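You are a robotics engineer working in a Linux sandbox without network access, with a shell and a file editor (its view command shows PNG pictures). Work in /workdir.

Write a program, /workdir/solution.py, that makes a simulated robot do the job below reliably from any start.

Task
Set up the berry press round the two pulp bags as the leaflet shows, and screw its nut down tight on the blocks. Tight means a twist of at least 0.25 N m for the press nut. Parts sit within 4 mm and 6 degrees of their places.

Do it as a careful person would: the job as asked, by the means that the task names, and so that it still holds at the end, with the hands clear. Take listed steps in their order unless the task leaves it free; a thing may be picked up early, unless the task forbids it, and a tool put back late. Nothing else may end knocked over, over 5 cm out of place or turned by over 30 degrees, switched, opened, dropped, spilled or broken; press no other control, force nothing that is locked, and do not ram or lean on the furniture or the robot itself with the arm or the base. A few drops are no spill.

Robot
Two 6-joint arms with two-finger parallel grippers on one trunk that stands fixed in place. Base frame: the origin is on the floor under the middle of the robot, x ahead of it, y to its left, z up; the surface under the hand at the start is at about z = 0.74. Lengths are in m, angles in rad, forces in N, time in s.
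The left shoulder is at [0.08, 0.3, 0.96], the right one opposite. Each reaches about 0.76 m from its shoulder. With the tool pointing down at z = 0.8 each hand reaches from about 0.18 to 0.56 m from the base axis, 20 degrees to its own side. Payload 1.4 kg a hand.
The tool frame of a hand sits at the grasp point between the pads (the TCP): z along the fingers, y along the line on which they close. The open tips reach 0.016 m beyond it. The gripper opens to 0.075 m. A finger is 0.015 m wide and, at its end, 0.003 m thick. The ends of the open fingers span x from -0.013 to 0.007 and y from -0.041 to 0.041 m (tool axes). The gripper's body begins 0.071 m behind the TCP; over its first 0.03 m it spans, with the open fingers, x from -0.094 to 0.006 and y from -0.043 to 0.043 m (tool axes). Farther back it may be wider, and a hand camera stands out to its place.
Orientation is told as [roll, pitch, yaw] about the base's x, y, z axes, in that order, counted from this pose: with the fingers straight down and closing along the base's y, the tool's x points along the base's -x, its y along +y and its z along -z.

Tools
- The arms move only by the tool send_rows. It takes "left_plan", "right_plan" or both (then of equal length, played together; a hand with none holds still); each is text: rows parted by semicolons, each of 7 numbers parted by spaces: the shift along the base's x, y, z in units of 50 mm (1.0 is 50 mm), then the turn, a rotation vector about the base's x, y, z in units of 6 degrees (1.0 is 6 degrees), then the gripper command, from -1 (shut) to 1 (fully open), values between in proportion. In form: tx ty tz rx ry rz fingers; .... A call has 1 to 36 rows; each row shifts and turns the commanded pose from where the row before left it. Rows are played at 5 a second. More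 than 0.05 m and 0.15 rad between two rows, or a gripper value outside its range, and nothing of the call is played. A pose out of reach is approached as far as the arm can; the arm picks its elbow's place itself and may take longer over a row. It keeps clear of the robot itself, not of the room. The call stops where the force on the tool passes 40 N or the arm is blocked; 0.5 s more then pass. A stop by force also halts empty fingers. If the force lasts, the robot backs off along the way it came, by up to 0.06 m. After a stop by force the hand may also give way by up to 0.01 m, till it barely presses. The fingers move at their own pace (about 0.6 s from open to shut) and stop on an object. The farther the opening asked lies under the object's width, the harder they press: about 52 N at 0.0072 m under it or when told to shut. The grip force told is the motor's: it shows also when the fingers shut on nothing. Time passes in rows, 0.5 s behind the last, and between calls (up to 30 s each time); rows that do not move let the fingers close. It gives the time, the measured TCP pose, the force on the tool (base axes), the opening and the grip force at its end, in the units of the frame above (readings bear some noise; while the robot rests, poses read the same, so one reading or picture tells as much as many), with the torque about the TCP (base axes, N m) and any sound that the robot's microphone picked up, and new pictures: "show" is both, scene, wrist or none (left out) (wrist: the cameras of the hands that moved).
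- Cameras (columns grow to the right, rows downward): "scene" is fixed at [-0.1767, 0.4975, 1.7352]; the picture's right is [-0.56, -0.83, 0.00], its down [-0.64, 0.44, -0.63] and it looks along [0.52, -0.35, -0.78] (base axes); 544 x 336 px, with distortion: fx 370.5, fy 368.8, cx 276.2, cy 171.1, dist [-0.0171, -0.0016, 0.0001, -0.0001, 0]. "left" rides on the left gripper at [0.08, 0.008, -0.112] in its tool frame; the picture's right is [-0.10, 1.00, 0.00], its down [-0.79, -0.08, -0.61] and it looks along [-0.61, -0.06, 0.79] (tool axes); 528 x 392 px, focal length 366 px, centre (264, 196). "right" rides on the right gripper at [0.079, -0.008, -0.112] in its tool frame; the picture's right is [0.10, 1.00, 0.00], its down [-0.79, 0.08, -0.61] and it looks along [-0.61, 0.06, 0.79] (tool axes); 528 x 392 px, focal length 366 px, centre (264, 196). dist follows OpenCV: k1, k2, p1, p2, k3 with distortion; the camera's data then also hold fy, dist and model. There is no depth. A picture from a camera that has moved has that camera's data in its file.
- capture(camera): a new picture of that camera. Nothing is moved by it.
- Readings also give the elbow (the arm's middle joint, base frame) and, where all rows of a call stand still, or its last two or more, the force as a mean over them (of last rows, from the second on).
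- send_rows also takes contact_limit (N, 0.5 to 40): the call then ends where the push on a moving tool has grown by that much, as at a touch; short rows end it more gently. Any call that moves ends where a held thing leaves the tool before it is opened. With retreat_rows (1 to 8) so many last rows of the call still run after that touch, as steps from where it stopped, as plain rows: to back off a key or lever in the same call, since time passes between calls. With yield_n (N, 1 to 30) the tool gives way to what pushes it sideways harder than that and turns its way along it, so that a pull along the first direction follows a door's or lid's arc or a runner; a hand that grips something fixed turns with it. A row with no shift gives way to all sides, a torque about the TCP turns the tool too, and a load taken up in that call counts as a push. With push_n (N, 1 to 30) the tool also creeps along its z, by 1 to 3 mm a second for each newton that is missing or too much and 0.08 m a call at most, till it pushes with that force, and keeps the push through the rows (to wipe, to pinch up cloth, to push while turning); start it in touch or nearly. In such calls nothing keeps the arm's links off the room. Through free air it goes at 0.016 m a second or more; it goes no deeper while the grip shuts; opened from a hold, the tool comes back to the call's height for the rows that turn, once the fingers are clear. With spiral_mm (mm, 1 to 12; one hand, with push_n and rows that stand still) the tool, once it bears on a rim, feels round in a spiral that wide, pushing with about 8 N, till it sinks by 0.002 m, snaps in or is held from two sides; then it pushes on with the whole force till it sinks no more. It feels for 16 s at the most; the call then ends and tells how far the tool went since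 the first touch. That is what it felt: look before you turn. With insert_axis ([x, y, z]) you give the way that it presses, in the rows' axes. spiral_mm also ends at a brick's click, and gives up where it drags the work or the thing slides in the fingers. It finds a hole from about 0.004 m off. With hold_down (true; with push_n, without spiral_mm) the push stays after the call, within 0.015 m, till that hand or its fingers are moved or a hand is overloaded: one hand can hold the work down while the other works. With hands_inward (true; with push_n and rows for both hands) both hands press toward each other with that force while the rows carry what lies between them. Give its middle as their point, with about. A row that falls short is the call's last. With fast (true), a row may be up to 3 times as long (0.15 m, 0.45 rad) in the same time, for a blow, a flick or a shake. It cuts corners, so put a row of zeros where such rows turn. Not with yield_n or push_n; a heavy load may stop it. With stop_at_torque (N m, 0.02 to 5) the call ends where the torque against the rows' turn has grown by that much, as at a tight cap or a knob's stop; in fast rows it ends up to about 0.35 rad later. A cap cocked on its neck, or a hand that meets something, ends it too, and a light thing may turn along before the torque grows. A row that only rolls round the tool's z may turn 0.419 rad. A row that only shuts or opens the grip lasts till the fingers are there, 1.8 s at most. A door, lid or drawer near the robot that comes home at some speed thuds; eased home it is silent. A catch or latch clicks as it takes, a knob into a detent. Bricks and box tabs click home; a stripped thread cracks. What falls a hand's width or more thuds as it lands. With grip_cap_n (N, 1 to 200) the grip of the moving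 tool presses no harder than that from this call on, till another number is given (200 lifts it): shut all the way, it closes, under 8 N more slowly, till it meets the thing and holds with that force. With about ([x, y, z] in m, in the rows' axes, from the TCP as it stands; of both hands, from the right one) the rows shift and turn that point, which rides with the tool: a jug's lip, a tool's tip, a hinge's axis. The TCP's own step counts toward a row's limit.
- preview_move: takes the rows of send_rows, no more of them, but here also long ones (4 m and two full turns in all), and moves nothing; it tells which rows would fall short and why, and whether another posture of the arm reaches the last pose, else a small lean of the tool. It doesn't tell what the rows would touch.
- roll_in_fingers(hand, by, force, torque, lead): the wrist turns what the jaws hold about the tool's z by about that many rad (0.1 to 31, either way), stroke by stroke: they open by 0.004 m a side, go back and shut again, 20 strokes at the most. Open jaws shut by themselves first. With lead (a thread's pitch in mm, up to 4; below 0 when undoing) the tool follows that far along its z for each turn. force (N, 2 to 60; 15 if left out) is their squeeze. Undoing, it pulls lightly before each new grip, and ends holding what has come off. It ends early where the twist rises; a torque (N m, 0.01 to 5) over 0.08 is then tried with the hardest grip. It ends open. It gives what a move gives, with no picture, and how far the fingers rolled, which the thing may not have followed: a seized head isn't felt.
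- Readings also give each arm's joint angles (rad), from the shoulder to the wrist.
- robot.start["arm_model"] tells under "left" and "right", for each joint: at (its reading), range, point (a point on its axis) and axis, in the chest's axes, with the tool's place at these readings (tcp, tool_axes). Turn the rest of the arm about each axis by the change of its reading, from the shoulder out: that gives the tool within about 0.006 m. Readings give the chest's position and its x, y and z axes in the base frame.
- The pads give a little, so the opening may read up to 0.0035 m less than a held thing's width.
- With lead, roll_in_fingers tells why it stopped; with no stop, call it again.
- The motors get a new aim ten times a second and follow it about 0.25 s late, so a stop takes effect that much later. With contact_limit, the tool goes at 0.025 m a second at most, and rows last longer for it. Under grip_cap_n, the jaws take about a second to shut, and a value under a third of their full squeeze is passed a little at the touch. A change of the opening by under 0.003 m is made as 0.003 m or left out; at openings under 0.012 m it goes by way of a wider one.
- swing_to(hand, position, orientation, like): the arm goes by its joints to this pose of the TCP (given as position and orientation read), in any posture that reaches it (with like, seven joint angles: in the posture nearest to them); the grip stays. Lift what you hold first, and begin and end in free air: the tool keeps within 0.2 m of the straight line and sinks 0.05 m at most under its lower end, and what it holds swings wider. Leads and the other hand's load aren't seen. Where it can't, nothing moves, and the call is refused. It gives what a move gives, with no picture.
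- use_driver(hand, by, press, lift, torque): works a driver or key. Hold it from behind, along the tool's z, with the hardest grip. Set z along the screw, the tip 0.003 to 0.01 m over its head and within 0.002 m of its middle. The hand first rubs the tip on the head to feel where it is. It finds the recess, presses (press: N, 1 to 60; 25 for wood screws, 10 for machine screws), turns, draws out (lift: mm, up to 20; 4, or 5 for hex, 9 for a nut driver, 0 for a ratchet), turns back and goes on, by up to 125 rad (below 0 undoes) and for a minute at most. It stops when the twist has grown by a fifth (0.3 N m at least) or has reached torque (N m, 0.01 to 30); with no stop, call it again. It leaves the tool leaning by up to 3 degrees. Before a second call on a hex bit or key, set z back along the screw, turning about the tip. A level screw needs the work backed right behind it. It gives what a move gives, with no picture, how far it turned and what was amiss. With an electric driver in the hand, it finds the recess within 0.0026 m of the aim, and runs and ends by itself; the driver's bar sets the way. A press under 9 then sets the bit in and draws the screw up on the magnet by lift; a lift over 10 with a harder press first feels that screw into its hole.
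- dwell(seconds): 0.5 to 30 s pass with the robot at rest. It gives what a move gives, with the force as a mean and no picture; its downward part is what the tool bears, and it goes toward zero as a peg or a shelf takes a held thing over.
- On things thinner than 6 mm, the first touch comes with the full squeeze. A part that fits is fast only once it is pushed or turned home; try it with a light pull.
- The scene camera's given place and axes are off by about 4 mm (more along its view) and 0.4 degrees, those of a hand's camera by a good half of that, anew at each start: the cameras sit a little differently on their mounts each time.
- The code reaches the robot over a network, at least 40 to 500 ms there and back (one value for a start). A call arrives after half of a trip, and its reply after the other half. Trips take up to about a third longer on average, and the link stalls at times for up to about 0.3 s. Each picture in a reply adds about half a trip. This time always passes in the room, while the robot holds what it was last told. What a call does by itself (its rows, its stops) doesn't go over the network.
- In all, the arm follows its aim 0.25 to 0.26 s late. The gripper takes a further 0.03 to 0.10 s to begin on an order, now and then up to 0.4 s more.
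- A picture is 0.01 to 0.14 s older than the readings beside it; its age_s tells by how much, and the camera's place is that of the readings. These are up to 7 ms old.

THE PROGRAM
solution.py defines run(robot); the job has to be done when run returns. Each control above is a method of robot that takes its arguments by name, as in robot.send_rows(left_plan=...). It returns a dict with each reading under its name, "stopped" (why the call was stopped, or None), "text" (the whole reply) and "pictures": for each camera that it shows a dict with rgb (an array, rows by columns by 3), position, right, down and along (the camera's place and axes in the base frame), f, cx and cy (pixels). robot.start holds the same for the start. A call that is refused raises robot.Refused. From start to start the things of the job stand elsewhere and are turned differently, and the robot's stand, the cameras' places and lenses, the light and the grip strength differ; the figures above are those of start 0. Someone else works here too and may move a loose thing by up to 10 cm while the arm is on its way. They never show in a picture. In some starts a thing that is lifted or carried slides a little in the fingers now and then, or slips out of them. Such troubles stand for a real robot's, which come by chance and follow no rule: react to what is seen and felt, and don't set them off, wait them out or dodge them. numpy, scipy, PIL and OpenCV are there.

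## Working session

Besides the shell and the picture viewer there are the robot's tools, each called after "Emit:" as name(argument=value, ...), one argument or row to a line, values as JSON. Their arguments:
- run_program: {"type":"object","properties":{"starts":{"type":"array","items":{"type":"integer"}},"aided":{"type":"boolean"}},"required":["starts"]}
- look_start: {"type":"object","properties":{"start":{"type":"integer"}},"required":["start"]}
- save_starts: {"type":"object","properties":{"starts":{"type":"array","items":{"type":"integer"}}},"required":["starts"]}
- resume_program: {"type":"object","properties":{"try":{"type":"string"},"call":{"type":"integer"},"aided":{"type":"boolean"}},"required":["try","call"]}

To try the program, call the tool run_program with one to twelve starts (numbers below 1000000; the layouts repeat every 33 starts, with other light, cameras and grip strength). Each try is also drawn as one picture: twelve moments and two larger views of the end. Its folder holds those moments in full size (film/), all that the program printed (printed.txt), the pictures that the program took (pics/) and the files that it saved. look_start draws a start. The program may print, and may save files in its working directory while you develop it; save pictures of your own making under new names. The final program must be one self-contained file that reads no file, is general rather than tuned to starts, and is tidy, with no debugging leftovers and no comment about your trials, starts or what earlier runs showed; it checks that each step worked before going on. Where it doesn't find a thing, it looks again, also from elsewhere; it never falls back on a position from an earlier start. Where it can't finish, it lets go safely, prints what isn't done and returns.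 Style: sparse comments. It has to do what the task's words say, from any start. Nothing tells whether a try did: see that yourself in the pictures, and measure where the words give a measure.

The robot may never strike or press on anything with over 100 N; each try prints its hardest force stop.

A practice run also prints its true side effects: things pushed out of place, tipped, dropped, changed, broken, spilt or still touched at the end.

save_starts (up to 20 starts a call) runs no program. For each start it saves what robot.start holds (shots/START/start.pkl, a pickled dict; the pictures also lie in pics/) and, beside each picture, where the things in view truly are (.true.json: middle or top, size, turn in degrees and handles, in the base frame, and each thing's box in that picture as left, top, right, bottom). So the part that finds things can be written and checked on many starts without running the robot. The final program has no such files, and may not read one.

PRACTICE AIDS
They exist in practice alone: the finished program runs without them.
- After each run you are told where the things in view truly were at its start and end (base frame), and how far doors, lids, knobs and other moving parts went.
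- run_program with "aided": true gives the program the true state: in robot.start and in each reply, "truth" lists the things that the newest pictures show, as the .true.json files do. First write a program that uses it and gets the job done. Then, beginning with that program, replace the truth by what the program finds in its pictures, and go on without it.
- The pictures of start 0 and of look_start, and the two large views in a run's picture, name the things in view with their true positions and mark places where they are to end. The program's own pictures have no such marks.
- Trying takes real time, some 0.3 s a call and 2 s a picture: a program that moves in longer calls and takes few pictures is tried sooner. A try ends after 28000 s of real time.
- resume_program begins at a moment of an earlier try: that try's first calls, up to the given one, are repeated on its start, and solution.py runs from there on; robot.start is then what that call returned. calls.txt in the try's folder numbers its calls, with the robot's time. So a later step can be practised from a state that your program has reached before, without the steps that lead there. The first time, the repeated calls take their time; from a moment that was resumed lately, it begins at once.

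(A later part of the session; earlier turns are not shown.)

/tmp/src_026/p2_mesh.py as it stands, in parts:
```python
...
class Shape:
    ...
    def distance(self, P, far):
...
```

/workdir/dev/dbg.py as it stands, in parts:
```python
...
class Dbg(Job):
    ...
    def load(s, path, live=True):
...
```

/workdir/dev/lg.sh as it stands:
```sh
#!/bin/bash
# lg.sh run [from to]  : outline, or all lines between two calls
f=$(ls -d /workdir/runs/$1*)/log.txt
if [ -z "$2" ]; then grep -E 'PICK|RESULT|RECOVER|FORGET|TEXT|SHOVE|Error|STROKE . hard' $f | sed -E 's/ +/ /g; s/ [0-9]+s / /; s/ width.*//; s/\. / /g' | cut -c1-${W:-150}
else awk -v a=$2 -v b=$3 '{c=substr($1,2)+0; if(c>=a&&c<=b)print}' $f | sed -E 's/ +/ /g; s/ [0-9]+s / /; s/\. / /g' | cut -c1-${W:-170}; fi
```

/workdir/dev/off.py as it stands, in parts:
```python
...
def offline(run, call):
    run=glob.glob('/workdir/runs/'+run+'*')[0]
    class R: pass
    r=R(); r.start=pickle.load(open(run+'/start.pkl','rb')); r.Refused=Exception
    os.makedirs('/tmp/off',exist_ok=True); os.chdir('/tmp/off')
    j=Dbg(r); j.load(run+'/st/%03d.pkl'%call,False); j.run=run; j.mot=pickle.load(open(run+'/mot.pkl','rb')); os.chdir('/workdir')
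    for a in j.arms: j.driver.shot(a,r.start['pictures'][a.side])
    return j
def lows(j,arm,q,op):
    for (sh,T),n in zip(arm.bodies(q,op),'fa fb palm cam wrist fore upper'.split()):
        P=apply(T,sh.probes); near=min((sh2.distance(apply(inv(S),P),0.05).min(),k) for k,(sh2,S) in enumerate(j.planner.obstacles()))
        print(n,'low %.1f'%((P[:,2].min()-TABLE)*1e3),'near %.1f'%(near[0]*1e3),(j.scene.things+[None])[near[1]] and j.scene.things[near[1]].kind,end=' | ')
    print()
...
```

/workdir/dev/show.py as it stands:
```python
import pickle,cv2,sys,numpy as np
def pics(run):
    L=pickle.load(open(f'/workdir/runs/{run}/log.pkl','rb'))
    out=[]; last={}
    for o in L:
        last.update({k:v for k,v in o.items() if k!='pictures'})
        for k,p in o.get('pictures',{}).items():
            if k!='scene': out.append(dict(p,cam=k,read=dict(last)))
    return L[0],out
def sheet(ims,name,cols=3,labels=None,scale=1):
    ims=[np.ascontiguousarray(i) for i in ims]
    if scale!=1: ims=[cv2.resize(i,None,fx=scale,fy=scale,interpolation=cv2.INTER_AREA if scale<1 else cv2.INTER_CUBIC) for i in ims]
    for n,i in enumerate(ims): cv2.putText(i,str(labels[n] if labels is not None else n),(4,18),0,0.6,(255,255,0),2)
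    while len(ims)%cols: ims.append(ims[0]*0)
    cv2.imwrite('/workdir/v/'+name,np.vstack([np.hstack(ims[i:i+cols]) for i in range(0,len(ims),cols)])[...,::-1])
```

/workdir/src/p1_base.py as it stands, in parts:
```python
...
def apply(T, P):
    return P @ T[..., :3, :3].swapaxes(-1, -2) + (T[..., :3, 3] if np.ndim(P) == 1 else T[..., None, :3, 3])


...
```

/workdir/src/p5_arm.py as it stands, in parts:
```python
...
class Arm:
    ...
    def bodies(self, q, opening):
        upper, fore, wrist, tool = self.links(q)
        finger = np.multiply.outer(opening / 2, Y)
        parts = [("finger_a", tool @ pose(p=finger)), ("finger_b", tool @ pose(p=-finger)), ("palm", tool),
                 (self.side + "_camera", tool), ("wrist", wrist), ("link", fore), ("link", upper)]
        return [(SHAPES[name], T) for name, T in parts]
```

View /workdir/runs/035_start143/film/11_1394s.png

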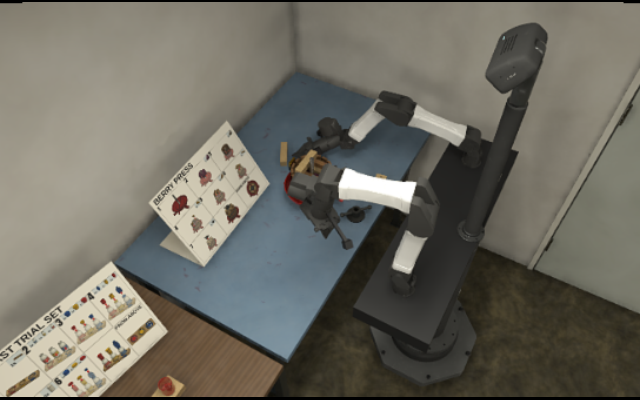

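```bash
cd /workdir && W=150 dev/lg.sh 035_start101 | grep -v TUMBLED | sed -n '1,200p' | awk 'NR>14' | cut -c1-140
```

```text
c129 RECOVER the right arm can't reach
c141 RESULT staple [-0.3 -0.4 0.2|-0.2 -0.3 -0.4] stop
c150 PICK staple(392,-204,766 y97 l0) right grip [ 0 4 47.] tilt 56
c158 RECOVER the right arm can't reach
c172 RESULT staple [0.3 -0.2 0.2|-0.1 -0.0 0.4] stop
c181 PICK staple(392,-203,766 y97 l0) right grip [ 0 4 47.] tilt 56
c194 RECOVER the right arm can't reach
c208 RESULT staple [-0.4 -0.7 0.1|0.1 -0.1 1.1] stop
c217 PICK staple(391,-204,766 y98 l0) right grip [ 0 7 47.] tilt 56
c236 RESULT staple [0.4 -0.4 0.5|0.3 -0.1 -0.1] misfit 0.21
c236 PICK staple(400,-268,765 y98 l1) right grip [ 0 6 50.] tilt 28
c256 RESULT staple [-0.1 -1.0 -0.1|0.1 0.1 -0.1] misfit 0.27
c256 PICK board(435,126,758 y83 l0) left grip [34 13 33.] tilt 56
c272 RESULT board [0.9 0.7 -0.2|0.0 -0.3 0.3] misfit 0.25
c272 PICK board(437,331,758 y-47 l0) left grip [ 34 -13 33.] tilt 56
c291 RESULT board [0.2 -0.1 -0.0|-0.2 -0.3 -0.5] misfit 0.11
c291 PICK block(378,-387,753 y-70 l0) right grip [23 0 27.] tilt 7
c311 RECOVER the right hand is blocked
c326 RESULT block [-0.1 0.7 -0.3|-0.0 -0.4 -0.2] stop
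c336 PICK block(475,-126,753 y-73 l0) right grip [30 0 29.] tilt 28
c365 RECOVER the right hand is blocked
c379 RESULT block [-1.4 -1.7 -0.0|-0.2 -1.2 -0.3] stop
c389 PICK block(509,-336,753 y-115 l1) right grip [33 0 27.] tilt 28
c407 RECOVER the right hand is blocked
c423 RESULT block [1.4 -0.4 -0.4|-0.2 -0.9 -0.4] stop
c433 PICK block(465,-106,753 y-104 l1) right grip [29 0 28.] tilt 42
c454 RECOVER the right hand is blocked
c470 RESULT block [0.9 0.3 0.4|0.0 -0.2 0.1] stop
c480 PICK block(474,121,753 y-97 l0) left grip [-29 0 28.] tilt 42
c501 RECOVER the left hand is blocked
c514 RESULT block [2.7 -1.1 -0.2|-0.4 -0.6 -0.2] stop
c524 PICK block(501,138,753 y-103 l0) left grip [-32 0 27.] tilt 21
c553 RECOVER the left hand is blocked
c567 RESULT block [2.3 -0.5 -0.4|-0.4 -1.1 -0.1] stop
c577 PICK block(507,-239,753 y-87 l0) right grip [-34 0 28.] tilt 42
c590 RECOVER the right hand is blocked
c605 RESULT block [1.4 -0.0 -0.0|-0.3 -1.3 1.0] stop
c615 PICK block(517,191,753 y-104 l1) left grip [-34 0 26.] tilt 35
c634 RECOVER the left hand is blocked
c647 RESULT block [1.8 -1.4 -0.1|-0.5 -1.5 0.2] stop
c657 PICK block(480,-156,753 y-106 l0) right grip [48 0 29.] tilt 21
c671 RECOVER the right hand is blocked
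c689 RESULT block [3.7 1.5 0.1|0.1 -0.8 -0.1] stop
c699 PICK block(503,-143,753 y-68 l1) right grip [32 0 27.] tilt 14
c715 RECOVER the right hand is blocked
c730 RESULT block [0.6 0.3 -0.1|0.3 -0.2 0.5] stop
c740 PICK block(443,-129,753 y-64 l0) right grip [35 0 25.] tilt 42
c756 RECOVER the right hand is blocked
c771 RESULT block [2.9 -1.0 -0.4|0.6 -0.5 0.4] stop
c781 PICK block(487,88,753 y-105 l1) left grip [-30 0 26.] tilt 56
c803 TEXT ["stopped in row 10 (left hand): the force on the tool changed by as much as was asked; the commanded pose now lies on the row's l
```

```bash
cd /workdir && dev/lg.sh 035_start101 298 311 | grep -v trial; echo; dev/lg.sh 035_start101 343 365 | grep -v trial | cut -c1-120; echo; dev/lg.sh 035_start101 123 129 | grep -v trial
```

```text
c298 move r 2 [2.0 -2.8 0.9|0.2 0.1 -0.1] F [-4 -1 -1.] op 25.5
c298 see r block n144 e0.72 c0.85 [0.2 0.0 -0.5|0.0 0.8 -0.1] 
c299 move l 1 [1.8 -0.9 -0.1|-0.0 -0.5 0.3] F [-2 2 1.] op 0.0
c300 see rl block n235 e0.77 c0.88 [0.1 0.2 -0.1|-0.3 -0.3 -0.1] 
c301 move r 4 [5.4 -2.4 0.3|-0.1 -0.8 -0.8] F [12 3 1.] op 25.5
c302 see rl block n221 e0.74 c0.89 [-0.0 0.1 0.1|-0.1 -0.1 0.0] 
c303 move r 4 [6.2 -3.5 0.5|-0.3 -1.1 -0.9] F [ 1 -2 -5.] op 25.5
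c304 move r 4 [5.3 -2.8 1.4|-0.2 -1.4 -0.8] F [15 2 -1.] op 25.5
c305 move r 4 [5.4 -2.2 2.3|-0.2 -1.4 -0.7] F [ 6 -0 -1.] op 25.5
c306 move r 4 [6.3 0.0 5.3|0.1 -1.7 -0.6] F [12 2 -1.] op 25.5
c307 see rl block n223 e0.74 c0.90 [0.0 0.0 0.1|0.0 -0.1 0.0] 
c308 move r 4 [6.5 -1.2 5.7|-0.1 -1.8 -0.9] F [-1 -3 -2.] op 25.5
c309 see rl block n225 e0.75 c0.89 [0.0 0.0 -0.1|0.0 -0.0 0.0] 
c310 move r 4 [6.6 -0.6 3.2|0.2 -1.4 -0.8] F [-4 -4 -3.] op 25.5
c311 move r 4 [6.5 -0.7 4.3|0.3 -1.7 -0.7] F [15 4 1.] op 25.5
c311 RECOVER the right hand is blocked

c344 move r 4 [-0.6 -0.4 -2.3|-0.2 0.5 -0.0] F [ 1 0 -4.] op 25.5
c344 see r block n132 e0.71 c0.67 [-0.7 0.3 -0.6|-0.5 0.1 0.1] 
c344 see r block n132 e0.70 c0.67 [-0.7 0.3 -0.8|-0.5 0.1 0.1] 
c344 PUT block 1 [ 0.621 -0.02 0.889] cost 3.7
c345 move r 3 [-0.1 0.3 3.0|0.2 -0.1 0.2] F [-0 1 2.] op 25.5
c345 see r block n133 e0.65 c0.83 [-0.1 -0.1 0.1|0.1 -0.2 0.1] 
c345 see r block n131 e0.65 c0.83 [-0.3 -0.2 0.3|0.2 -0.5 0.2] 
c346 move l 1 [1.9 2.3 1.2|0.1 -0.3 0.2] F [-11 1 -3.] op 0.0
c347 see rl block n247 e0.77 c0.89 [0.3 -0.1 -0.3|0.2 0.1 -0.0] 
c348 move r 4 [5.9 1.0 2.2|0.5 -1.3 -0.0] F [11 4 1.] op 25.5
c349 see rl block n231 e0.76 c0.87 [0.0 0.0 -0.2|-0.0 -0.0 0.0] 
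c350 move r 4 [5.9 -0.2 4.0|0.2 -1.5 -0.2] F [-3 -3 -4.] op 25.5
c351 move r 4 [5.6 0.3 2.8|0.3 -1.6 -0.2] F [14 4 1.] op 25.5
c352 move r 4 [5.3 0.3 4.2|0.1 -1.6 -0.2] F [-3 -4 -3.] op 25.5
c353 move r 4 [6.5 0.4 4.1|0.1 -1.7 -0.2] F [11 3 0.] op 25.5
c354 see rl block n231 e0.74 c0.87 [0.1 0.0 -0.1|0.0 0.0 -0.0] 
c355 move r 4 [6.3 -0.2 3.5|-0.1 -1.6 -0.4] F [-4 -5 -4.] op 25.5
c356 see rl block n229 e0.76 c0.89 [0.1 -0.0 -0.1|-0.0 -0.0 -0.0] 
c357 move r 4 [6.3 -0.4 4.1|0.0 -1.6 -0.4] F [10 2 0.] op 25.5
c358 move r 4 [5.8 -0.0 3.7|0.1 -1.7 -0.3] F [13 4 1.] op 25.5
c359 move r 4 [6.2 -0.5 3.2|0.3 -1.5 -0.3] F [-3 -3 -3.] op 25.5
c360 move r 4 [7.1 2.0 6.0|0.6 -2.1 -0.1] F [-1 -5 -4.] op 25.5
c361 see rl block n233 e0.75 c0.87 [0.1 -0.0 0.0|-0.0 0.1 0.0] 
c362 move r 4 [6.4 0.7 3.1|0.2 -1.9 -0.2] F [-3 -3 -3.] op 25.5
c363 see rl block n231 e0.76 c0.87 [-0.0 -0.0 0.1|0.0 0.0 0.0] 
c364 move r 4 [6.3 1.8 5.5|0.4 -1.8 -0.2] F [9 2 1.] op 25.5
c365 move r 4 [6.1 1.8 3.6|0.4 -1.9 -0.2] F [13 3 0.] op 25.5
c365 RECOVER the right hand is blocked

c123 move r 4 [0.5 0.7 1.2|0.0 -0.2 0.2] F [-0 0 -5.] op 33.3
c123 see r staple n141 e0.73 c0.93 [-1.0 -0.1 1.4|0.2 -2.2 0.1] 
c123 PUT staple 1 [ 0.682 -0.019 0.851] cost 3.0
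c125 move r 3 [1.0 -1.7 1.4|0.0 0.1 -0.1] F [-10 -6 -2.] op 33.3
c125 see r staple n116 e0.73 c0.90 [-0.4 -0.0 0.5|0.1 -1.3 -0.1] 
c126 move l 1 [1.3 -2.0 1.6|-0.1 -0.2 -0.2] F [-9 2 -1.] op 0.0
c127 see rl staple n172 e0.72 c0.86 [0.1 -0.1 -0.3|0.1 -0.6 -0.2] 
c127 see rl staple n168 e0.72 c0.86 [-0.2 -0.1 -0.1|0.2 -2.1 -0.3] 
c128 move r 4 [-0.5 -1.9 0.6|-0.3 0.0 0.1] F [2 2 1.] op 33.3
c129 see rl staple n138 e0.76 c0.84 [-0.1 0.0 0.1|0.0 -0.5 -0.0] 
c129 RECOVER the right arm can't reach
```

```bash
cd /workdir && export OMP_NUM_THREADS=1 OPENBLAS_NUM_THREADS=1; cat > /tmp/a.py <<'E'
exec(open('/workdir/dev/off.py').read())
j=offline('035_start101',291); arm=j.arms[1]
for m in j.mot:
    if m['n'] in (125,128,298,301,303,304,305,306,311,345,348,350,365,401,402,407,495,501,547,553,584,590):
        a=j.arms[m['side']=='right']
        print(m['n'],m['side'][0],'q',m['q'],'cmd-q',np.round((m['cmd'][-1]-m['q'])*1e3),'bias',np.round(m['pre'][2]*1e3),'F',np.round(m['F']),'M',m['M'])
E
python3 /tmp/a.py
```

```text
125 r q [0.444 1.125 0.581 0.532 1.828 0.394] cmd-q [ -1.  -8.  20. -32.  -3.  -4.] bias [ 5.  4. -4.  6.  5.  4.] F [-11.  -5.  -1.] M [-0.02, 0.11, -0.04]
128 r q [0.44  1.183 0.503 0.579 1.81  0.395] cmd-q [ -2.  -3.  12. -12. -11.   8.] bias [  3.   7. -13.  13.   4.   4.] F [-1. -1.  0.] M [-0.04, -0.09, -0.04]
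298 r q [0.381 0.951 0.727 1.002 1.629 1.882] cmd-q [  4. -15.  32. -29.   8.   5.] bias [  3.   9. -15.   7.  -4.  -1.] F [-7. -3. -1.] M [0.02, 0.08, -0.03]
301 r q [0.389 0.92  0.872 0.881 1.662 1.9  ] cmd-q [  6. -25.  33. -14.   2.   6.] bias [ -1.  13. -23.  12.  -7.  -2.] F [11.  3.  0.] M [-0.02, 0.09, 0.02]
303 r q [0.39  0.917 0.874 0.878 1.659 1.897] cmd-q [  9. -26.  33.  14. -24. -11.] bias [ -2.  17. -28.   7.  -1.   1.] F [ 2. -1. -4.] M [0.03, -0.04, -0.08]
304 r q [0.392 0.907 0.891 0.866 1.659 1.897] cmd-q [  9. -18.  19.  34. -33. -11.] bias [ -5.  19. -30.  -1.   7.   3.] F [15.  4. -1.] M [-0.03, 0.07, -0.05]
305 r q [0.393 0.909 0.884 0.871 1.659 1.897] cmd-q [ 10. -12.  17.  42. -41. -12.] bias [ -6.  17. -24. -14.  15.   4.] F [ 6. -1. -1.] M [-0.07, 0.02, -0.13]
306 r q [0.395 0.904 0.914 0.838 1.656 1.899] cmd-q [  9. -17.  26.  37. -45. -14.] bias [ -7.  16. -22. -25.  23.   6.] F [13.  2.  1.] M [-0.09, 0.04, -0.09]
311 r q [0.394 0.908 0.887 0.865 1.65  1.896] cmd-q [ 12. -18.  29.  63. -50. -26.] bias [ -9.  17. -30. -30.  30.  13.] F [15.  3.  1.] M [-0.1, 0.01, -0.19]
345 r q [ 0.424  0.926  0.749  0.872  1.311 -1.216] cmd-q [  3. -10.  33. -32.  -1.   0.] bias [ -2.  13. -21.  11.   5.   2.] F [-0. -0.  2.] M [-0.01, 0.08, 0.0]
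348 r q [ 0.427  0.901  0.896  0.731  1.32  -1.215] cmd-q [  6. -23.  35.  -7.   2.   3.] bias [ -2.  13. -26.  15.   3.   1.] F [11.  4.  1.] M [-0.01, 0.1, -0.01]
350 r q [ 0.429  0.894  0.899  0.732  1.325 -1.215] cmd-q [  7. -20.  35.  21. -15.   7.] bias [ -4.  16. -30.   5.   3.  -1.] F [ 6.  1. -2.] M [0.01, -0.09, -0.1]
365 r q [ 0.432  0.89   0.916  0.715  1.32  -1.214] cmd-q [  7. -10.  17.  75. -46.  14.] bias [ -8.  13. -26. -30.  30. -12.] F [13.  3.  1.] M [-0.02, 0.03, -0.16]
401 r q [0.262 0.863 1.121 0.577 1.213 1.807] cmd-q [  9. -17.  26.  24. -21. -16.] bias [ -3.  12. -27.   6.   4.   2.] F [10.  1. -0.] M [0.02, 0.06, -0.06]
402 r q [0.266 0.864 1.108 0.596 1.225 1.806] cmd-q [  8. -18.  35.  18. -37. -18.] bias [ -6.  13. -26.  -6.   8.   6.] F [ 1. -1. -3.] M [0.01, -0.06, -0.11]
407 r q [0.268 0.86  1.149 0.545 1.221 1.806] cmd-q [ 10. -14.  26.  66. -57. -28.] bias [ -8.  15. -30. -30.  30.  15.] F [ 7. -1. -2.] M [0.03, -0.05, -0.14]
495 l q [-0.43   0.928  0.895  0.628  2.01   1.164] cmd-q [  2.  -6.   5.  45.  55. -11.] bias [ -4.   1.   4. -30. -29.   0.] F [ 3.  0. -1.] M [0.07, -0.11, 0.14]
501 l q [-0.431  0.926  0.911  0.606  2.018  1.16 ] cmd-q [-1. -2. -2. 68. 48. -7.] bias [ -1.   3.  -3. -30. -30.   5.] F [ 9. -2.  2.] M [0.08, 0.01, 0.12]
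547 l q [-0.38   0.945  0.911  0.737  1.716 -1.896] cmd-q [-0. -5. -6. 68. 63. 43.] bias [  0.  11.  -6. -30. -30. -27.] F [11. -1.  1.] M [0.02, 0.03, 0.18]
553 l q [-0.377  0.951  0.889  0.751  1.725 -1.886] cmd-q [  2. -12.  15.  50.  57.  25.] bias [ -2.   7.  -1. -30. -30. -29.] F [ 5. -0. -1.] M [0.06, 0.03, 0.17]
584 r q [ 0.458  1.098  0.488  0.875  1.092 -1.15 ] cmd-q [  7. -48. 103. -68.  12.  -5.] bias [ -3.  12. -30.  22.   7.  -0.] F [1. 0. 1.] M [0.05, 0.12, 0.01]
590 r q [ 0.468  0.999  0.728  0.692  1.11  -1.147] cmd-q [  8. -34.  68. -29.   2.  19.] bias [ -6.  30. -30.  30.   2.  -9.] F [9. 3. 0.] M [0.0, 0.05, 0.14]
```

```bash
cd /workdir && export OMP_NUM_THREADS=1 OPENBLAS_NUM_THREADS=1; ls runs/035_start101/ov | grep -E "^(30[0-9]|36[0-9]|50[01]|49[0-9])" | grep -v raw | tr '\n' ' '; cat dev/ov.py; cat > /tmp/a.py <<'E'
exec(open('/workdir/dev/off.py').read())
j=offline('035_start101',291); arm=j.arms[1]
for m in j.mot:
    if m['n'] in (301,306,311,348,365,407,501,553,590):
        a=j.arms[m['side']=='right']; print(m['n'],end=' '); lows(j,a,m['q'],0.0255)
        for (sh,T),n in list(zip(a.bodies(m['q'],0.0255),'fa fb palm cam wrist fore upper'.split()))[:2]:
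            P=apply(T,sh.probes); t=j.scene.things[0]; d=t.shape.distance(apply(inv(t.T),P),0.05); print('    ',n,'%.1f'%(d.min()*1e3),np.round(sh.probes[d.argmin()]*1e3),np.round(apply(inv(t.T),P[d.argmin()])*1e3),'spindle top in finger',np.round(apply(inv(T)@t.T,np.array([0,0,.19]))*1e3))
E
python3 /tmp/a.py
```

```text
300_left.jpg 300_right.jpg 302_left.jpg 302_right.jpg 307_left.jpg 307_right.jpg 309_left.jpg 309_right.jpg 361_left.jpg 361_right.jpg 363_left.jpg 363_right.jpg 367_right.jpg 369_left.jpg 369_right.jpg 490_left.jpg 490_right.jpg 492_left.jpg 492_right.jpg 497_left.jpg 497_right.jpg 499_left.jpg 499_right.jpg import sys,cv2,glob
sys.path.insert(0,'/workdir/dev')
from show import sheet
# ov.py run cols scale crop(x0,y0,x1,y1|all) names...
run=glob.glob('/workdir/runs/'+sys.argv[1]+'*')[0]; cols=int(sys.argv[2]); sc=float(sys.argv[3]); crop=None if sys.argv[4]=='all' else list(map(int,sys.argv[4].split(',')))
ims=[];lab=[]
for n in sys.argv[5:]:
    raw=n.endswith('!'); n=n.rstrip('!'); k=int(n[:-1]); side='left' if n[-1]=='l' else 'right'
    f=f'{run}/ov/{k:03d}_{side}_raw.jpg' if raw else f'{run}/ov/{k:03d}_{side}.jpg'
    im=cv2.imread(f)
    if im is None: print('no',f); continue
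    im=im[...,::-1]
    if raw: im=(255*(im/255.)**0.75).astype('uint8')
    if crop: im=im[crop[1]:crop[3],crop[0]:crop[2]]
    ims.append(im); lab.append(n)
sheet(ims,'a.png',cols,lab,sc)
301 fa low 173.1 near 25.2 press | fb low 159.3 near 11.3 press | palm low 214.0 near 50.0 press | cam low 276.5 near 50.0 press | wrist low 304.6 near 50.0 press | fore low 337.5 near 50.0 press | upper low 165.7 near 16.3 None | 
     fa 25.2 [  8.   0. -10.] [ 24. -20. 197.] spindle top in finger [ 28. -24. -14.]
     fb 11.3 [ 8. -5.  1.] [  3. -19. 172.] spindle top in finger [ 28.   1. -14.]
306 fa low 172.3 near 21.3 press | fb low 158.1 near 6.8 press | palm low 210.9 near 50.0 press | cam low 275.3 near 50.0 press | wrist low 302.5 near 50.0 press | fore low 341.7 near 50.0 press | upper low 165.7 near 16.3 None | 
     fa 21.3 [  8.   0. -10.] [ 22. -16. 196.] spindle top in finger [ 24. -22. -15.]
     fb 6.8 [ 8. -5.  1.] [  1. -14. 170.] spindle top in finger [ 24.   3. -15.]
311 fa low 177.0 near 22.4 press | fb low 162.9 near 6.4 press | palm low 215.8 near 50.0 press | cam low 280.6 near 50.0 press | wrist low 307.4 near 50.0 press | fore low 340.1 near 50.0 press | upper low 165.7 near 16.3 None | 
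     fa 22.4 [ 8.  0. -6.] [ 24. -15. 197.] spindle top in finger [ 23. -24. -10.]
     fb 6.4 [ 8. -5.  1.] [  1. -14. 175.] spindle top in finger [ 23.   1. -10.]
348 fa low 160.0 near 6.6 press | fb low 172.3 near 22.4 press | palm low 213.8 near 50.0 press | cam low 222.0 near 50.0 press | wrist low 318.5 near 50.0 press | fore low 341.5 near 50.0 press | upper low 165.7 near 16.9 None | 
     fa 6.6 [-20.   0.  -5.] [ -0. -14. 188.] spindle top in finger [-33.  -1.   0.]
     fb 22.4 [-20.  -0.  -5.] [ 23. -14. 200.] spindle top in finger [-33.  25.   0.]
365 fa low 160.9 near 4.5 press | fb low 173.3 near 20.1 press | palm low 214.2 near 50.0 press | cam low 222.4 near 50.0 press | wrist low 319.1 near 50.0 press | fore low 344.1 near 50.0 press | upper low 165.7 near 16.8 None | 
     fa 4.5 [-20.   0.  -5.] [ -2. -12. 189.] spindle top in finger [-30.  -2.   0.]
     fb 20.1 [-20.  -0.  -5.] [ 21. -12. 201.] spindle top in finger [-30.  23.   0.]
407 fa low 169.5 near 26.7 board | fb low 155.3 near 12.2 press | palm low 170.3 near 50.0 press | cam low 258.7 near 50.0 press | wrist low 272.4 near 50.0 press | fore low 309.9 near 50.0 press | upper low 165.7 near 16.1 None | 
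     fa 27.9 [8. 0. 5.] [ 27. -23. 181.] spindle top in finger [ 37. -20.  -3.]
     fb 12.2 [ 8. -0. 16.] [  9. -17. 160.] spindle top in finger [37.  6. -3.]
501 fa low 172.9 near 22.2 press | fb low 160.8 near 8.3 press | palm low 204.2 near 50.0 press | cam low 194.1 near 50.0 press | wrist low 311.9 near 50.0 press | fore low 337.4 near 50.0 press | upper low 166.7 near 17.0 None | 
     fa 22.2 [-15.   0.   2.] [ 24.  16. 195.] spindle top in finger [-31. -23.   8.]
     fb 8.3 [-10.  -4.   8.] [  2.  15. 175.] spindle top in finger [-31.   2.   8.]
553 fa low 163.2 near 14.1 press | fb low 176.9 near 28.7 press | palm low 193.8 near 50.0 press | cam low 274.9 near 50.0 press | wrist low 293.4 near 50.0 press | fore low 332.0 near 50.0 press | upper low 166.8 near 17.1 None | 
     fa 14.1 [ 8.  0. 16.] [ 11.  19. 167.] spindle top in finger [34. -1. -1.]
     fb 28.7 [ 8. -0. -2.] [ 26.  25. 194.] spindle top in finger [34. 24. -1.]
590 fa low 174.0 near 12.6 press | fb low 186.0 near 30.0 press | palm low 217.7 near 41.1 press | cam low 205.8 near 50.0 press | wrist low 324.9 near 50.0 press | fore low 318.0 near 50.0 press | upper low 166.1 near 16.2 None | 
     fa 12.6 [  8.   4. -31.] [ -5.  12. 203.] spindle top in finger [ 26.   6. -29.]
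     fb 30.0 [  9.  32. -60.] [-16.  -8. 220.] spindle top in finger [ 26.  31. -29.]
```

```bash
cd /workdir && W=150 dev/lg.sh 035_start99 | head -36 | cut -c1-120 | uniq -f1; dev/lg.sh 035_start99 12 16 | grep -v trial | cut -c1-130; echo; W=150 dev/lg.sh 035_start131 | grep -A8 "PICK block" | head -24 | cut -c1-120
```

```text
c0 RECOVER 
c6 PICK bag(606,-58,771 y-62 l0) right grip [36 14 60.] tilt 42
c27 RESULT bag [1.2 -0.7 0.8|0.1 2.1 -0.4] stop
c27 PICK bag(513,-144,772 y-101 l2) left grip [ 34 -34 50.] tilt 49
c47 RESULT bag [-1.8 1.0 0.8|0.2 1.5 1.2] misfit 0.32
c47 PICK bag(570,153,771 y44 l0) left grip [35 27 60.] tilt 14
c66 RESULT bag [-0.3 0.9 -0.2|0.5 0.9 0.2] stop
c66 PICK bag(491,189,771 y77 l1) left grip [34 34 59.] tilt 49
c74 RECOVER the bag has shifted in the left hand
c92 TEXT ["stopped in row 10 (left hand): the force on the tool changed by as much as was asked; the commanded pose now 
c102 FORGET bag(581,58,884 y88 l10)
c109 TEXT TUMBLED bag [0.54 0.082 0.814] 4 0.67
c109 SHOVE-UPRIGHT bag(537,88,811 y-155 l71)
c109 PICK bag(537,88,811 y-155 l71) left grip [18 -8 31.] tilt 90
c121 SHOVED True bag(336,-50,801 y-127 l41)
c121 FORGET bag(336,-50,801 y-127 l41)
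c128 SHOVE-UPRIGHT bag(286,-74,767 y6 l94)
c128 PICK bag(286,-74,767 y6 l94) left grip [14 8 31.] tilt 90
c141 SHOVED True bag(528,245,788 y-29 l31)
c141 FORGET bag(528,245,788 y-29 l31)
c148 SHOVE-UPRIGHT bag(554,213,766 y81 l88)
c148 PICK bag(554,213,766 y81 l88) left grip [ 18 -36 31.] tilt 90
c164 SHOVED True bag(416,182,788 y-55 l29)
c12 move r 4 [0.1 -0.2 -1.1|0.0 0.1 0.0] F [ 7 2 -2.] op 71.2
c14 move r 4 [-0.1 0.7 -0.6|-0.0 0.2 0.1] F [ 0 -1 -6.] op 49.7
c14 see r bag n155 e0.57 c0.88 [-0.6 1.2 -1.4|-1.2 0.4 0.6] 
c14 see r bag n154 e0.58 c0.88 [-0.9 1.3 -1.4|-1.3 0.6 0.8] 
c14 PUT bag None [ 0.518 -0.108 0.74 ] cost 0.0
c15 move r 2 [-1.7 -0.6 -0.1|0.0 0.1 -0.2] F [ 6 2 -4.] op 49.7
c15 see r bag n154 e0.59 c0.90 [-0.1 0.1 -0.1|-0.2 0.1 0.2] 
c15 see r bag n155 e0.58 c0.90 [-0.1 0.2 -0.2|-0.2 0.2 0.2] 
c16 move l 1 [-0.1 -0.1 0.9|-0.1 -0.2 0.0] F [0 0 3.] op 0.0

c221 PICK block(435,-231,753 y-71 l0) left grip [-29 0 28.] tilt 42
c227 TEXT ['stopped in row 8 (left hand): the held thing left the tool; the commanded pose is now the measured one']
c227 FORGET block(437,-233,795 y-71 l0)
c227 RECOVER the block slipped from the left hand
c236 PICK block(358,-275,753 y-105 l0) left grip [-38 0 27.] tilt 49
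c259 RESULT block [0.2 -0.1 0.1|0.1 -0.4 2.0] misfit 0.34
c259 PICK block(436,-230,753 y108 l0) left grip [30 0 26.] tilt 56
c278 RESULT block [0.9 0.4 0.1|0.1 -1.2 0.1] misfit 0.20
c278 PICK nut(396,125,759 y-28 l0) left grip [-2 -0 27.] tilt 35
c298 RESULT nut [-0.0 0.4 -0.3|0.0 0.1 -0.4] misfit 0.09
c404 STROKE l hard True play -0.21 nut(553,125,927 y-45 l0) F [6, 5, 9, 11, 12, 13, 15, 14, 18]
```

```bash
cd /workdir && W=150 dev/lg.sh 035_start137 | head -24 | cut -c1-150; echo;  W=170 dev/lg.sh 035_start102 | grep -B3 -A6 stopped | head -14;  W=150 dev/lg.sh 035_start140 | grep -E "half|bag" | cut -c1-120; python3 /dev/stdin 035_start140 <<'E' | cut -c1-150 | awk 'NR%2==1'
import pickle,glob,numpy as np,sys
for f in sorted(glob.glob('/workdir/runs/%s/st/[0-9]*.pkl'%sys.argv[1])):
    o=pickle.load(open(f,'rb')); th=o['things']
    if not th: continue
    P=np.linalg.inv(th[0][1]); s=''
    for k,T,slot,side,*_ in th:
        if side and k in('half',):
            M=P@T; s+=' %s%+d(%.1f %.1f %.1f y%.1f)'%(k[0],side,*(M[:3,3]*1e3),np.degrees(np.arctan2(M[1,0],M[0,0])))
    if s: print(o['call'],s)
E
```

```text
c0 RECOVER 
c20 PICK bag(535,82,771 y-176 l0) left grip [ 34 -34 50.] tilt 49
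c42 RESULT bag [-3.4 2.6 0.2|0.0 0.5 1.1] misfit 0.88
c42 PICK bag(483,-106,816 y-89 l0) left grip [ 34 -34 50.] tilt 49
c50 TEXT ['stopped in row 4 (left hand): the held thing left the tool; the commanded pose is now the measured one']
c50 RECOVER the left arm was stopped
c51 FORGET bag(491,-127,912 y-89 l2)
c51 RECOVER the left arm was stopped
c64 TEXT TUMBLED bag [ 0.468 -0.15 0.814] 4 0.69
c64 PICK bag(624,-173,771 y-55 l0) right grip [36 -2 51.] tilt 35
c81 RESULT bag [1.5 0.6 0.7|-0.3 -0.8 -0.3] stop
c81 PICK bag(298,64,772 y29 l0) left grip [34 34 50.] tilt 49
c99 RESULT bag [-2.6 -0.1 -0.4|1.3 0.1 -2.4] misfit 0.45
c99 SHOVE-UPRIGHT bag(466,-152,815 y-85 l59)
c99 PICK bag(466,-152,815 y-85 l59) left grip [ 19 -31 31.] tilt 90
c112 SHOVED True bag(504,120,785 y-73 l27)
c112 FORGET bag(504,120,785 y-73 l27)
c119 SHOVE-UPRIGHT bag(501,77,766 y35 l93)
c119 SHOVED False bag(501,77,766 y35 l93)
c119 SHOVE bag(501,77,766 y35 l93)
c119 SHOVED False bag(501,77,766 y35 l93)
c119 SHOVE-UPRIGHT bag(501,77,766 y35 l93)
c119 PICK bag(501,77,766 y35 l93) left grip [17 25 31.] tilt 90
c131 SHOVED True bag(353,398,780 y-33 l19)

c6 PICK bag(713,-112,771 y136 l0) right grip [34 35 49.] tilt 56
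c25 RESULT bag [-1.8 -1.1 0.1|0.4 -0.2 -1.6] misfit 0.43
c25 PICK bag(555,187,771 y179 l0) left grip [ 34 -34 60.] tilt 42
c31 TEXT ['stopped in row 10 (left hand): the held thing left the tool; the commanded pose is now the measured one']
c31 RECOVER the left arm was stopped
c32 FORGET bag(550,185,856 y179 l1)
c32 RECOVER the left arm was stopped
c39 PICK bag(572,206,771 y-176 l0) left grip [36 -4 52.] tilt 21
c58 RESULT bag [-1.1 0.0 0.5|1.0 0.9 0.1] stop
c58 PICK bag(479,188,771 y-127 l1) left grip [ 35 -26 50.] tilt 49
c76 RESULT bag [0.3 0.5 0.3|-0.9 0.6 1.3] misfit 0.47
c76 PICK half(498,357,788 y44 l0) left grip [69 16 98.] tilt 14
c95 RESULT half [0.5 -0.5 0.5|-0.2 -0.2 0.1] misfit 0.15
c6 PICK bag(536,176,771 y104 l0) left grip [34 34 50.] tilt 49
c25 RESULT bag [-1.9 -0.8 -1.0|0.9 0.3 -2.5] misfit 0.44
c25 PICK bag(523,-154,772 y125 l0) right grip [36 22 51.] tilt 7
c42 RESULT bag [0.4 0.5 0.3|-0.4 -0.3 -0.0] stop
c42 PICK bag(396,-176,771 y-151 l0) left grip [ 34 -34 59.] tilt 49
c61 RESULT bag [-0.5 0.7 0.2|-0.5 0.5 -1.1] misfit 0.36
c61 PICK half(455,399,788 y162 l0) left grip [69 16 98.] tilt 14
c80 RESULT half [1.0 -1.1 0.3|-0.1 -0.1 -0.1] misfit 0.36
c80 PICK half(569,-359,788 y57 l0) right grip [69 16 98.] tilt 21
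c99 RESULT half [0.7 -0.7 1.2|-0.1 0.0 -0.1] stop
c99 PICK half(520,-367,789 y161 l0) right grip [70 11 98.] tilt 14
c118 RESULT half [2.5 0.3 0.2|0.1 -0.1 0.2] misfit 0.63
80  h+1(1.0 -1.1 40.1 y89.9)
118  h-1(2.5 0.3 40.0 y-89.8) h+1(1.4 -1.2 40.0 y89.9)
163  h-1(2.8 0.7 39.9 y-89.9) h+1(2.4 -0.5 39.8 y89.3)
197  h-1(2.5 0.2 39.9 y-89.6) h+1(2.2 -1.2 39.9 y89.9)
234  h-1(3.0 0.3 40.0 y-89.6) h+1(2.7 -0.7 40.1 y89.8)
273  h-1(2.4 0.0 40.0 y-89.7) h+1(2.1 -0.7 39.9 y90.1)
299  h-1(3.6 -0.4 40.0 y-89.7) h+1(3.4 -1.4 39.9 y89.5)
309  h-1(3.6 -0.4 40.0 y-89.7) h+1(3.4 -1.4 39.9 y89.5)
319  h-1(3.6 -0.3 40.0 y-89.7) h+1(3.4 -1.5 39.9 y89.5)
329  h-1(3.6 -0.3 40.0 y-89.7) h+1(3.4 -1.5 39.9 y89.5)
339  h-1(3.6 -0.3 40.0 y-89.7) h+1(3.4 -1.5 39.9 y89.5)
351  h-1(3.6 -0.3 40.0 y-89.7) h+1(3.4 -1.5 39.9 y89.5)
403  h-1(3.5 -0.3 39.9 y-89.6) h+1(3.4 -1.4 39.9 y89.6)
```

```bash
cd /workdir && cat > dev/hist.py <<'E'
import pickle,glob,numpy as np,sys
for f in sorted(glob.glob('/workdir/runs/%s/st/[0-9]*.pkl'%sys.argv[1])):
    o=pickle.load(open(f,'rb')); th=o['things']
    if not th: continue
    P=np.linalg.inv(th[0][1]); s=''
    for k,T,slot,side,*_ in th:
        if side and k in sys.argv[2:]:
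            M=P@T; s+=' %s%+d(%.1f %.1f %.1f y%.1f)'%(k[:2],side,*(M[:3,3]*1e3),np.degrees(np.arctan2(M[1,0],M[0,0])))
    if s: print(o['call'],s)
E
python3 dev/hist.py 035_start131 block nut; dev/lg.sh 035_start131 246 259 | cut -c1-110; echo; dev/lg.sh 035_start140 107 118 | cut -c1-110; echo; dev/lg.sh 035_start99 72 76 | grep -v trial | cut -c1-110
```

```text
259  bl+1(24.2 -0.1 143.1 y-88.0)
278  bl+1(22.8 0.0 143.0 y-86.9) bl-1(-23.1 0.4 143.1 y90.1)
298  bl+1(21.7 0.6 142.8 y-83.9) nu+1(-0.0 0.4 180.7 y-30.4) bl-1(-23.1 1.0 143.0 y90.1)
304  bl+1(21.7 0.4 142.8 y-83.8) nu+1(0.1 0.5 179.9 y-168.1) bl-1(-23.1 1.0 143.0 y90.1)
309  bl+1(21.6 0.3 142.8 y-83.7) nu+1(0.2 0.5 178.9 y12.9) bl-1(-23.1 1.0 143.0 y90.1)
314  bl+1(21.6 0.4 142.8 y-83.6) nu+1(0.2 0.5 178.0 y-167.4) bl-1(-23.1 1.0 143.0 y90.1)
319  bl+1(21.6 0.4 142.8 y-83.6) nu+1(0.2 0.6 176.9 y11.7) bl-1(-23.1 1.0 143.0 y90.1)
324  bl+1(21.6 0.4 142.8 y-83.6) nu+1(0.2 0.5 176.3 y-167.2) bl-1(-23.1 1.0 143.0 y90.1)
329  bl+1(21.6 0.3 142.8 y-83.6) nu+1(0.1 0.5 175.0 y12.0) bl-1(-23.1 1.0 143.0 y90.1)
334  bl+1(21.6 0.3 142.8 y-83.5) nu+1(0.2 0.4 174.0 y-168.9) bl-1(-23.1 1.0 143.0 y90.1)
339  bl+1(21.6 0.3 142.8 y-83.5) nu+1(0.1 0.3 173.1 y11.9) bl-1(-23.1 1.0 143.0 y90.1)
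344  bl+1(21.6 0.3 142.8 y-83.5) nu+1(0.1 0.4 172.2 y-167.6) bl-1(-23.1 1.0 143.0 y90.1)
349  bl+1(21.6 0.3 142.8 y-83.5) nu+1(0.1 0.4 171.2 y11.4) bl-1(-23.1 1.0 143.0 y90.1)
357  bl+1(21.7 0.4 142.8 y-83.5) nu+1(0.1 0.6 170.3 y-178.5) bl-1(-23.1 1.0 143.0 y90.1)
381  bl+1(21.7 0.3 142.8 y-83.4) nu+1(0.0 0.5 169.2 y5.0) bl-1(-23.1 1.1 143.0 y90.0)
405  bl+1(21.6 0.1 142.8 y-83.5) nu+1(0.2 0.0 168.8 y-45.1) bl-1(-23.0 1.1 142.9 y89.8)
c246 move l 4 [1.8 0.6 0.7|0.1 -0.5 0.2] F [ 7 0 -0.] op 25.4
c247 see lr block n222 e0.73 c0.92 [-0.0 -0.0 0.2|0.1 0.0 0.0] 
c248 move l 4 [1.4 -0.6 -0.6|-0.0 -0.6 -0.1] F [10 -0 1.] op 25.4
c249 move l 4 [1.7 0.3 -1.1|-0.0 -0.6 0.0] F [ 0 -0 -3.] op 25.4
c250 move l 4 [1.6 -0.7 1.5|0.0 -0.4 -0.1] F [-5 0 -2.] op 25.4
c251 move l 4 [2.2 0.3 1.6|0.1 -0.7 -0.1] F [ 3 -2 -0.] op 25.4
c252 see lr block n213 e0.73 c0.93 [-0.1 0.0 0.1|-0.0 -0.0 -0.0] 
c253 move l 4 [2.3 0.2 0.3|-0.1 -0.7 0.1] F [ 4 -1 0.] op 25.4
c254 move l 4 [2.3 0.3 0.3|-0.1 -0.7 0.1] F [ 4 -0 -1.] op 25.4
c255 move l 4 [1.6 -1.2 0.1|-0.1 -0.7 -0.1] F [10 0 0.] op 25.4
c255 let go [-0.4 0.0 3.3|-0.3 -14.7 0.0]
c256 move l 1 [0.4 0.1 -0.2|0.1 -0.1 0.0] F [10 1 2.] op 25.4
c258 move l 4 [-6.1 0.9 -5.3|0.2 2.1 0.1] F [-2 -1 -3.] op 34.4
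c259 see lr block n233 e0.39 c0.92 [-1.6 1.1 0.1|0.1 -0.4 2.2] 
c259 RESULT block [0.2 -0.1 0.1|0.1 -0.4 2.0] misfit 0.34
c259 PICK block(436,-230,753 y108 l0) left grip [30 0 26.] tilt 56 width 25.6

c107 move l 1 [-0.2 -0.1 -1.0|-0.1 0.1 0.1] F [ 1 -0 2.] op 0.0
c108 see rl half n1144 e0.71 c0.91 [-0.2 0.0 0.1|-0.0 -0.2 -0.0] 
c108 see rl half n1139 e0.71 c0.91 [-0.2 0.1 0.1|-0.0 -0.3 -0.0] 
c109 move r 4 [0.9 0.5 -0.8|0.0 -0.2 -0.0] F [-8 -4 -3.] op 8.7
c110 see rl half n1020 e0.66 c0.86 [-0.1 0.1 -0.1|-0.0 -0.0 0.0] 
c110 see rl half n1012 e0.66 c0.86 [-0.1 0.1 -0.1|-0.0 -0.0 0.1] 
c111 move r 4 [1.4 0.2 0.2|0.1 -0.4 0.1] F [10 3 4.] op 8.7
c112 see rl half n968 e0.65 c0.83 [0.3 0.0 -0.1|-0.0 0.1 -0.0] 
c112 see rl half n982 e0.65 c0.83 [0.4 0.1 -0.3|-0.1 0.1 -0.0] 
c112 let go [0.0 0.0 0.4|0.1 -0.3 0.0]
c113 move r 1 [0.5 -0.6 -0.0|-0.1 -0.0 -0.0] F [-1 -1 1.] op 8.7
c115 move r 4 [0.5 0.0 0.0|0.0 -0.1 0.0] F [-11 -5 -3.] op 17.7
c116 see rl half n816 e0.67 c0.84 [0.7 0.3 0.1|-0.0 -0.2 0.1] 
c117 move r 1 [0.2 -1.2 -1.4|0.1 -0.2 0.1] F [ 0 0 -2.] op 0.0
c117 see r half n963 e0.63 c0.79 [0.1 -0.8 0.4|0.1 0.1 -0.0] 
c118 move l 1 [-0.9 -0.2 0.6|-0.1 0.1 -0.5] F [-1 2 2.] op 0.0
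c118 see l half n664 e0.60 c0.78 [-0.0 0.6 -0.3|0.0 -0.1 0.0] 
c118 RESULT half [2.5 0.3 0.2|0.1 -0.1 0.2] misfit 0.63
c118 PICK staple(287,-86,766 y93 l0) left grip [ 0 6 49.] tilt 8 width 33.6

c72 move l 4 [-0.3 0.2 -0.5|0.2 0.1 0.1] F [-0 -0 -6.] op 44.1
c72 see l bag n135 e0.28 c0.83 [1.2 -2.1 -0.6|1.4 0.7 0.0] 
c72 see l bag n130 e0.27 c0.83 [0.0 0.0 0.0|0.0 0.0 0.0] 
c72 see l bag n130 e0.32 c0.89 [-5.1 -4.7 4.4|3.5 2.3 -6.1] 
c72 see l bag n71 e0.09 c0.21 [0.0 0.0 0.0|0.0 0.0 0.0] BAD:bag
c72 see l bag n71 e0.08 c0.30 [0.0 0.0 0.0|0.0 0.0 0.0] BAD:bag
c72 see l bag n153 e0.24 c0.64 [0.0 0.0 0.0|0.0 0.0 0.0] BAD:bag
c72 see l bag n152 e0.24 c0.72 [0.0 0.0 0.0|0.0 0.0 0.0] BAD:bag
c72 see l bag n146 e0.57 c0.89 [-5.3 -7.3 1.9|6.0 3.9 -5.4] 
c72 see l bag n171 e0.60 c0.91 [-22.9 -6.6 30.7|3.9 -16.9 -7.3] 
c72 see l bag n252 e0.19 c0.62 [0.0 0.0 0.0|0.0 0.0 0.0] BAD:bag
c72 see l bag n281 e0.15 c0.65 [0.0 0.0 0.0|0.0 0.0 0.0] BAD:bag
c72 PUT bag 1 [0.496 0.035 0.785] cost 0.0
c73 move l 2 [-0.2 -0.6 0.6|0.0 0.2 -0.2] F [0 0 1.] op 43.7
c73 see l bag n171 e0.38 c0.85 [0.4 0.5 -0.6|-0.7 0.7 0.1] 
c73 see l bag n183 e0.35 c0.82 [1.0 0.3 -3.3|-0.4 1.4 0.1] 
c73 see l bag n180 e0.37 c0.80 [3.1 -0.8 -9.8|1.3 3.9 -0.2] 
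c73 see l bag n96 e0.06 c0.17 [-0.0 -0.0 0.0|0.0 0.0 -0.0] BAD:leaflet BAD:bag
c73 see l bag n127 e0.07 c0.35 [-0.0 -0.0 0.0|0.0 0.0 -0.0] BAD:leaflet BAD:bag
c73 see l bag n119 e0.26 c0.72 [-0.0 -0.0 0.0|0.0 0.0 -0.0] 
c73 see l bag n161 e0.53 c0.77 [34.4 -1.9 -28.2|2.9 31.8 -0.1] 
c73 see l bag n183 e0.41 c0.77 [-10.7 -2.4 6.9|1.7 -8.7 -2.8] 
c73 see l bag n169 e0.35 c0.76 [12.8 2.5 9.1|-1.4 4.1 -0.2] 
c73 see l bag n329 e0.18 c0.52 [-0.0 -0.0 0.0|0.0 -0.0 -0.0] BAD:bag
c73 see l bag n380 e0.14 c0.53 [-0.0 -0.0 -0.0|0.0 -0.0 0.0] BAD:bag
c74 move l 1 [0.1 0.3 0.6|0.2 -0.0 0.1] F [ 0 -0 1.] op 43.7
c74 see l bag n174 e0.36 c0.84 [0.5 0.3 -0.2|-0.4 0.5 0.2] 
c74 see l bag n175 e0.32 c0.81 [-0.8 -0.2 -3.2|0.2 -0.3 -0.1] 
c74 see l bag n181 e0.36 c0.80 [0.2 -0.9 -7.9|1.7 -0.9 -0.1] 
c74 see l bag n98 e0.06 c0.20 [0.0 -0.0 -0.0|0.0 -0.0 -0.0] BAD:leaflet BAD:bag
c74 see l bag n124 e0.07 c0.40 [0.0 -0.0 -0.0|0.0 -0.0 -0.0] BAD:leaflet BAD:bag
c74 see l bag n126 e0.22 c0.75 [0.0 -0.0 -0.0|0.0 0.0 -0.0] BAD:bag
c74 see l bag n169 e0.47 c0.77 [33.7 -2.1 -27.8|3.3 30.1 0.4] 
c74 see l bag n185 e0.43 c0.77 [-11.6 -2.2 8.7|1.6 -10.3 -2.4] 
c74 see l bag n187 e0.29 c0.74 [11.6 2.0 3.2|-0.9 8.8 0.0] 
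c74 see l bag n267 e0.20 c0.68 [0.0 -0.0 -0.0|0.0 -0.0 0.0] BAD:bag
c74 see l bag n378 e0.14 c0.54 [-0.0 0.0 0.0|-0.0 -0.0 0.0] BAD:bag
c74 RECOVER the bag has shifted in the left hand
c75 move l 4 [-0.9 0.3 -0.8|0.4 0.4 -0.2] F [ 1 0 -7.] op 43.7
c75 RECOVER the bag has shifted in the left hand
c76 move l 4 [-0.8 0.1 -1.5|0.4 0.3 -0.1] F [ 2 -0 -7.] op 43.7
c76 RECOVER the bag has shifted in the left hand
```

```bash
cd /workdir && ls runs/035_start99/ov | grep -E "^0(6[6-9]|7[0-9]|9[0-9])" | grep raw | tr '\n' ' '; python3 dev/ov.py 035_start99 3 0.8 all 69l! 72l! 73l! 74l! 74r! 74l
```

```text
066_left_raw.jpg 066_right_raw.jpg 068_left_raw.jpg 069_left_raw.jpg 072_left_raw.jpg 073_left_raw.jpg 074_left_raw.jpg no /workdir/runs/035_start99/ov/074_right_raw.jpg[ WARN:0@0.034] global loadsave.cpp:275 findDecoder imread_('/workdir/runs/035_start99/ov/074_right_raw.jpg'): can't open/read file: check file path/integrity
```

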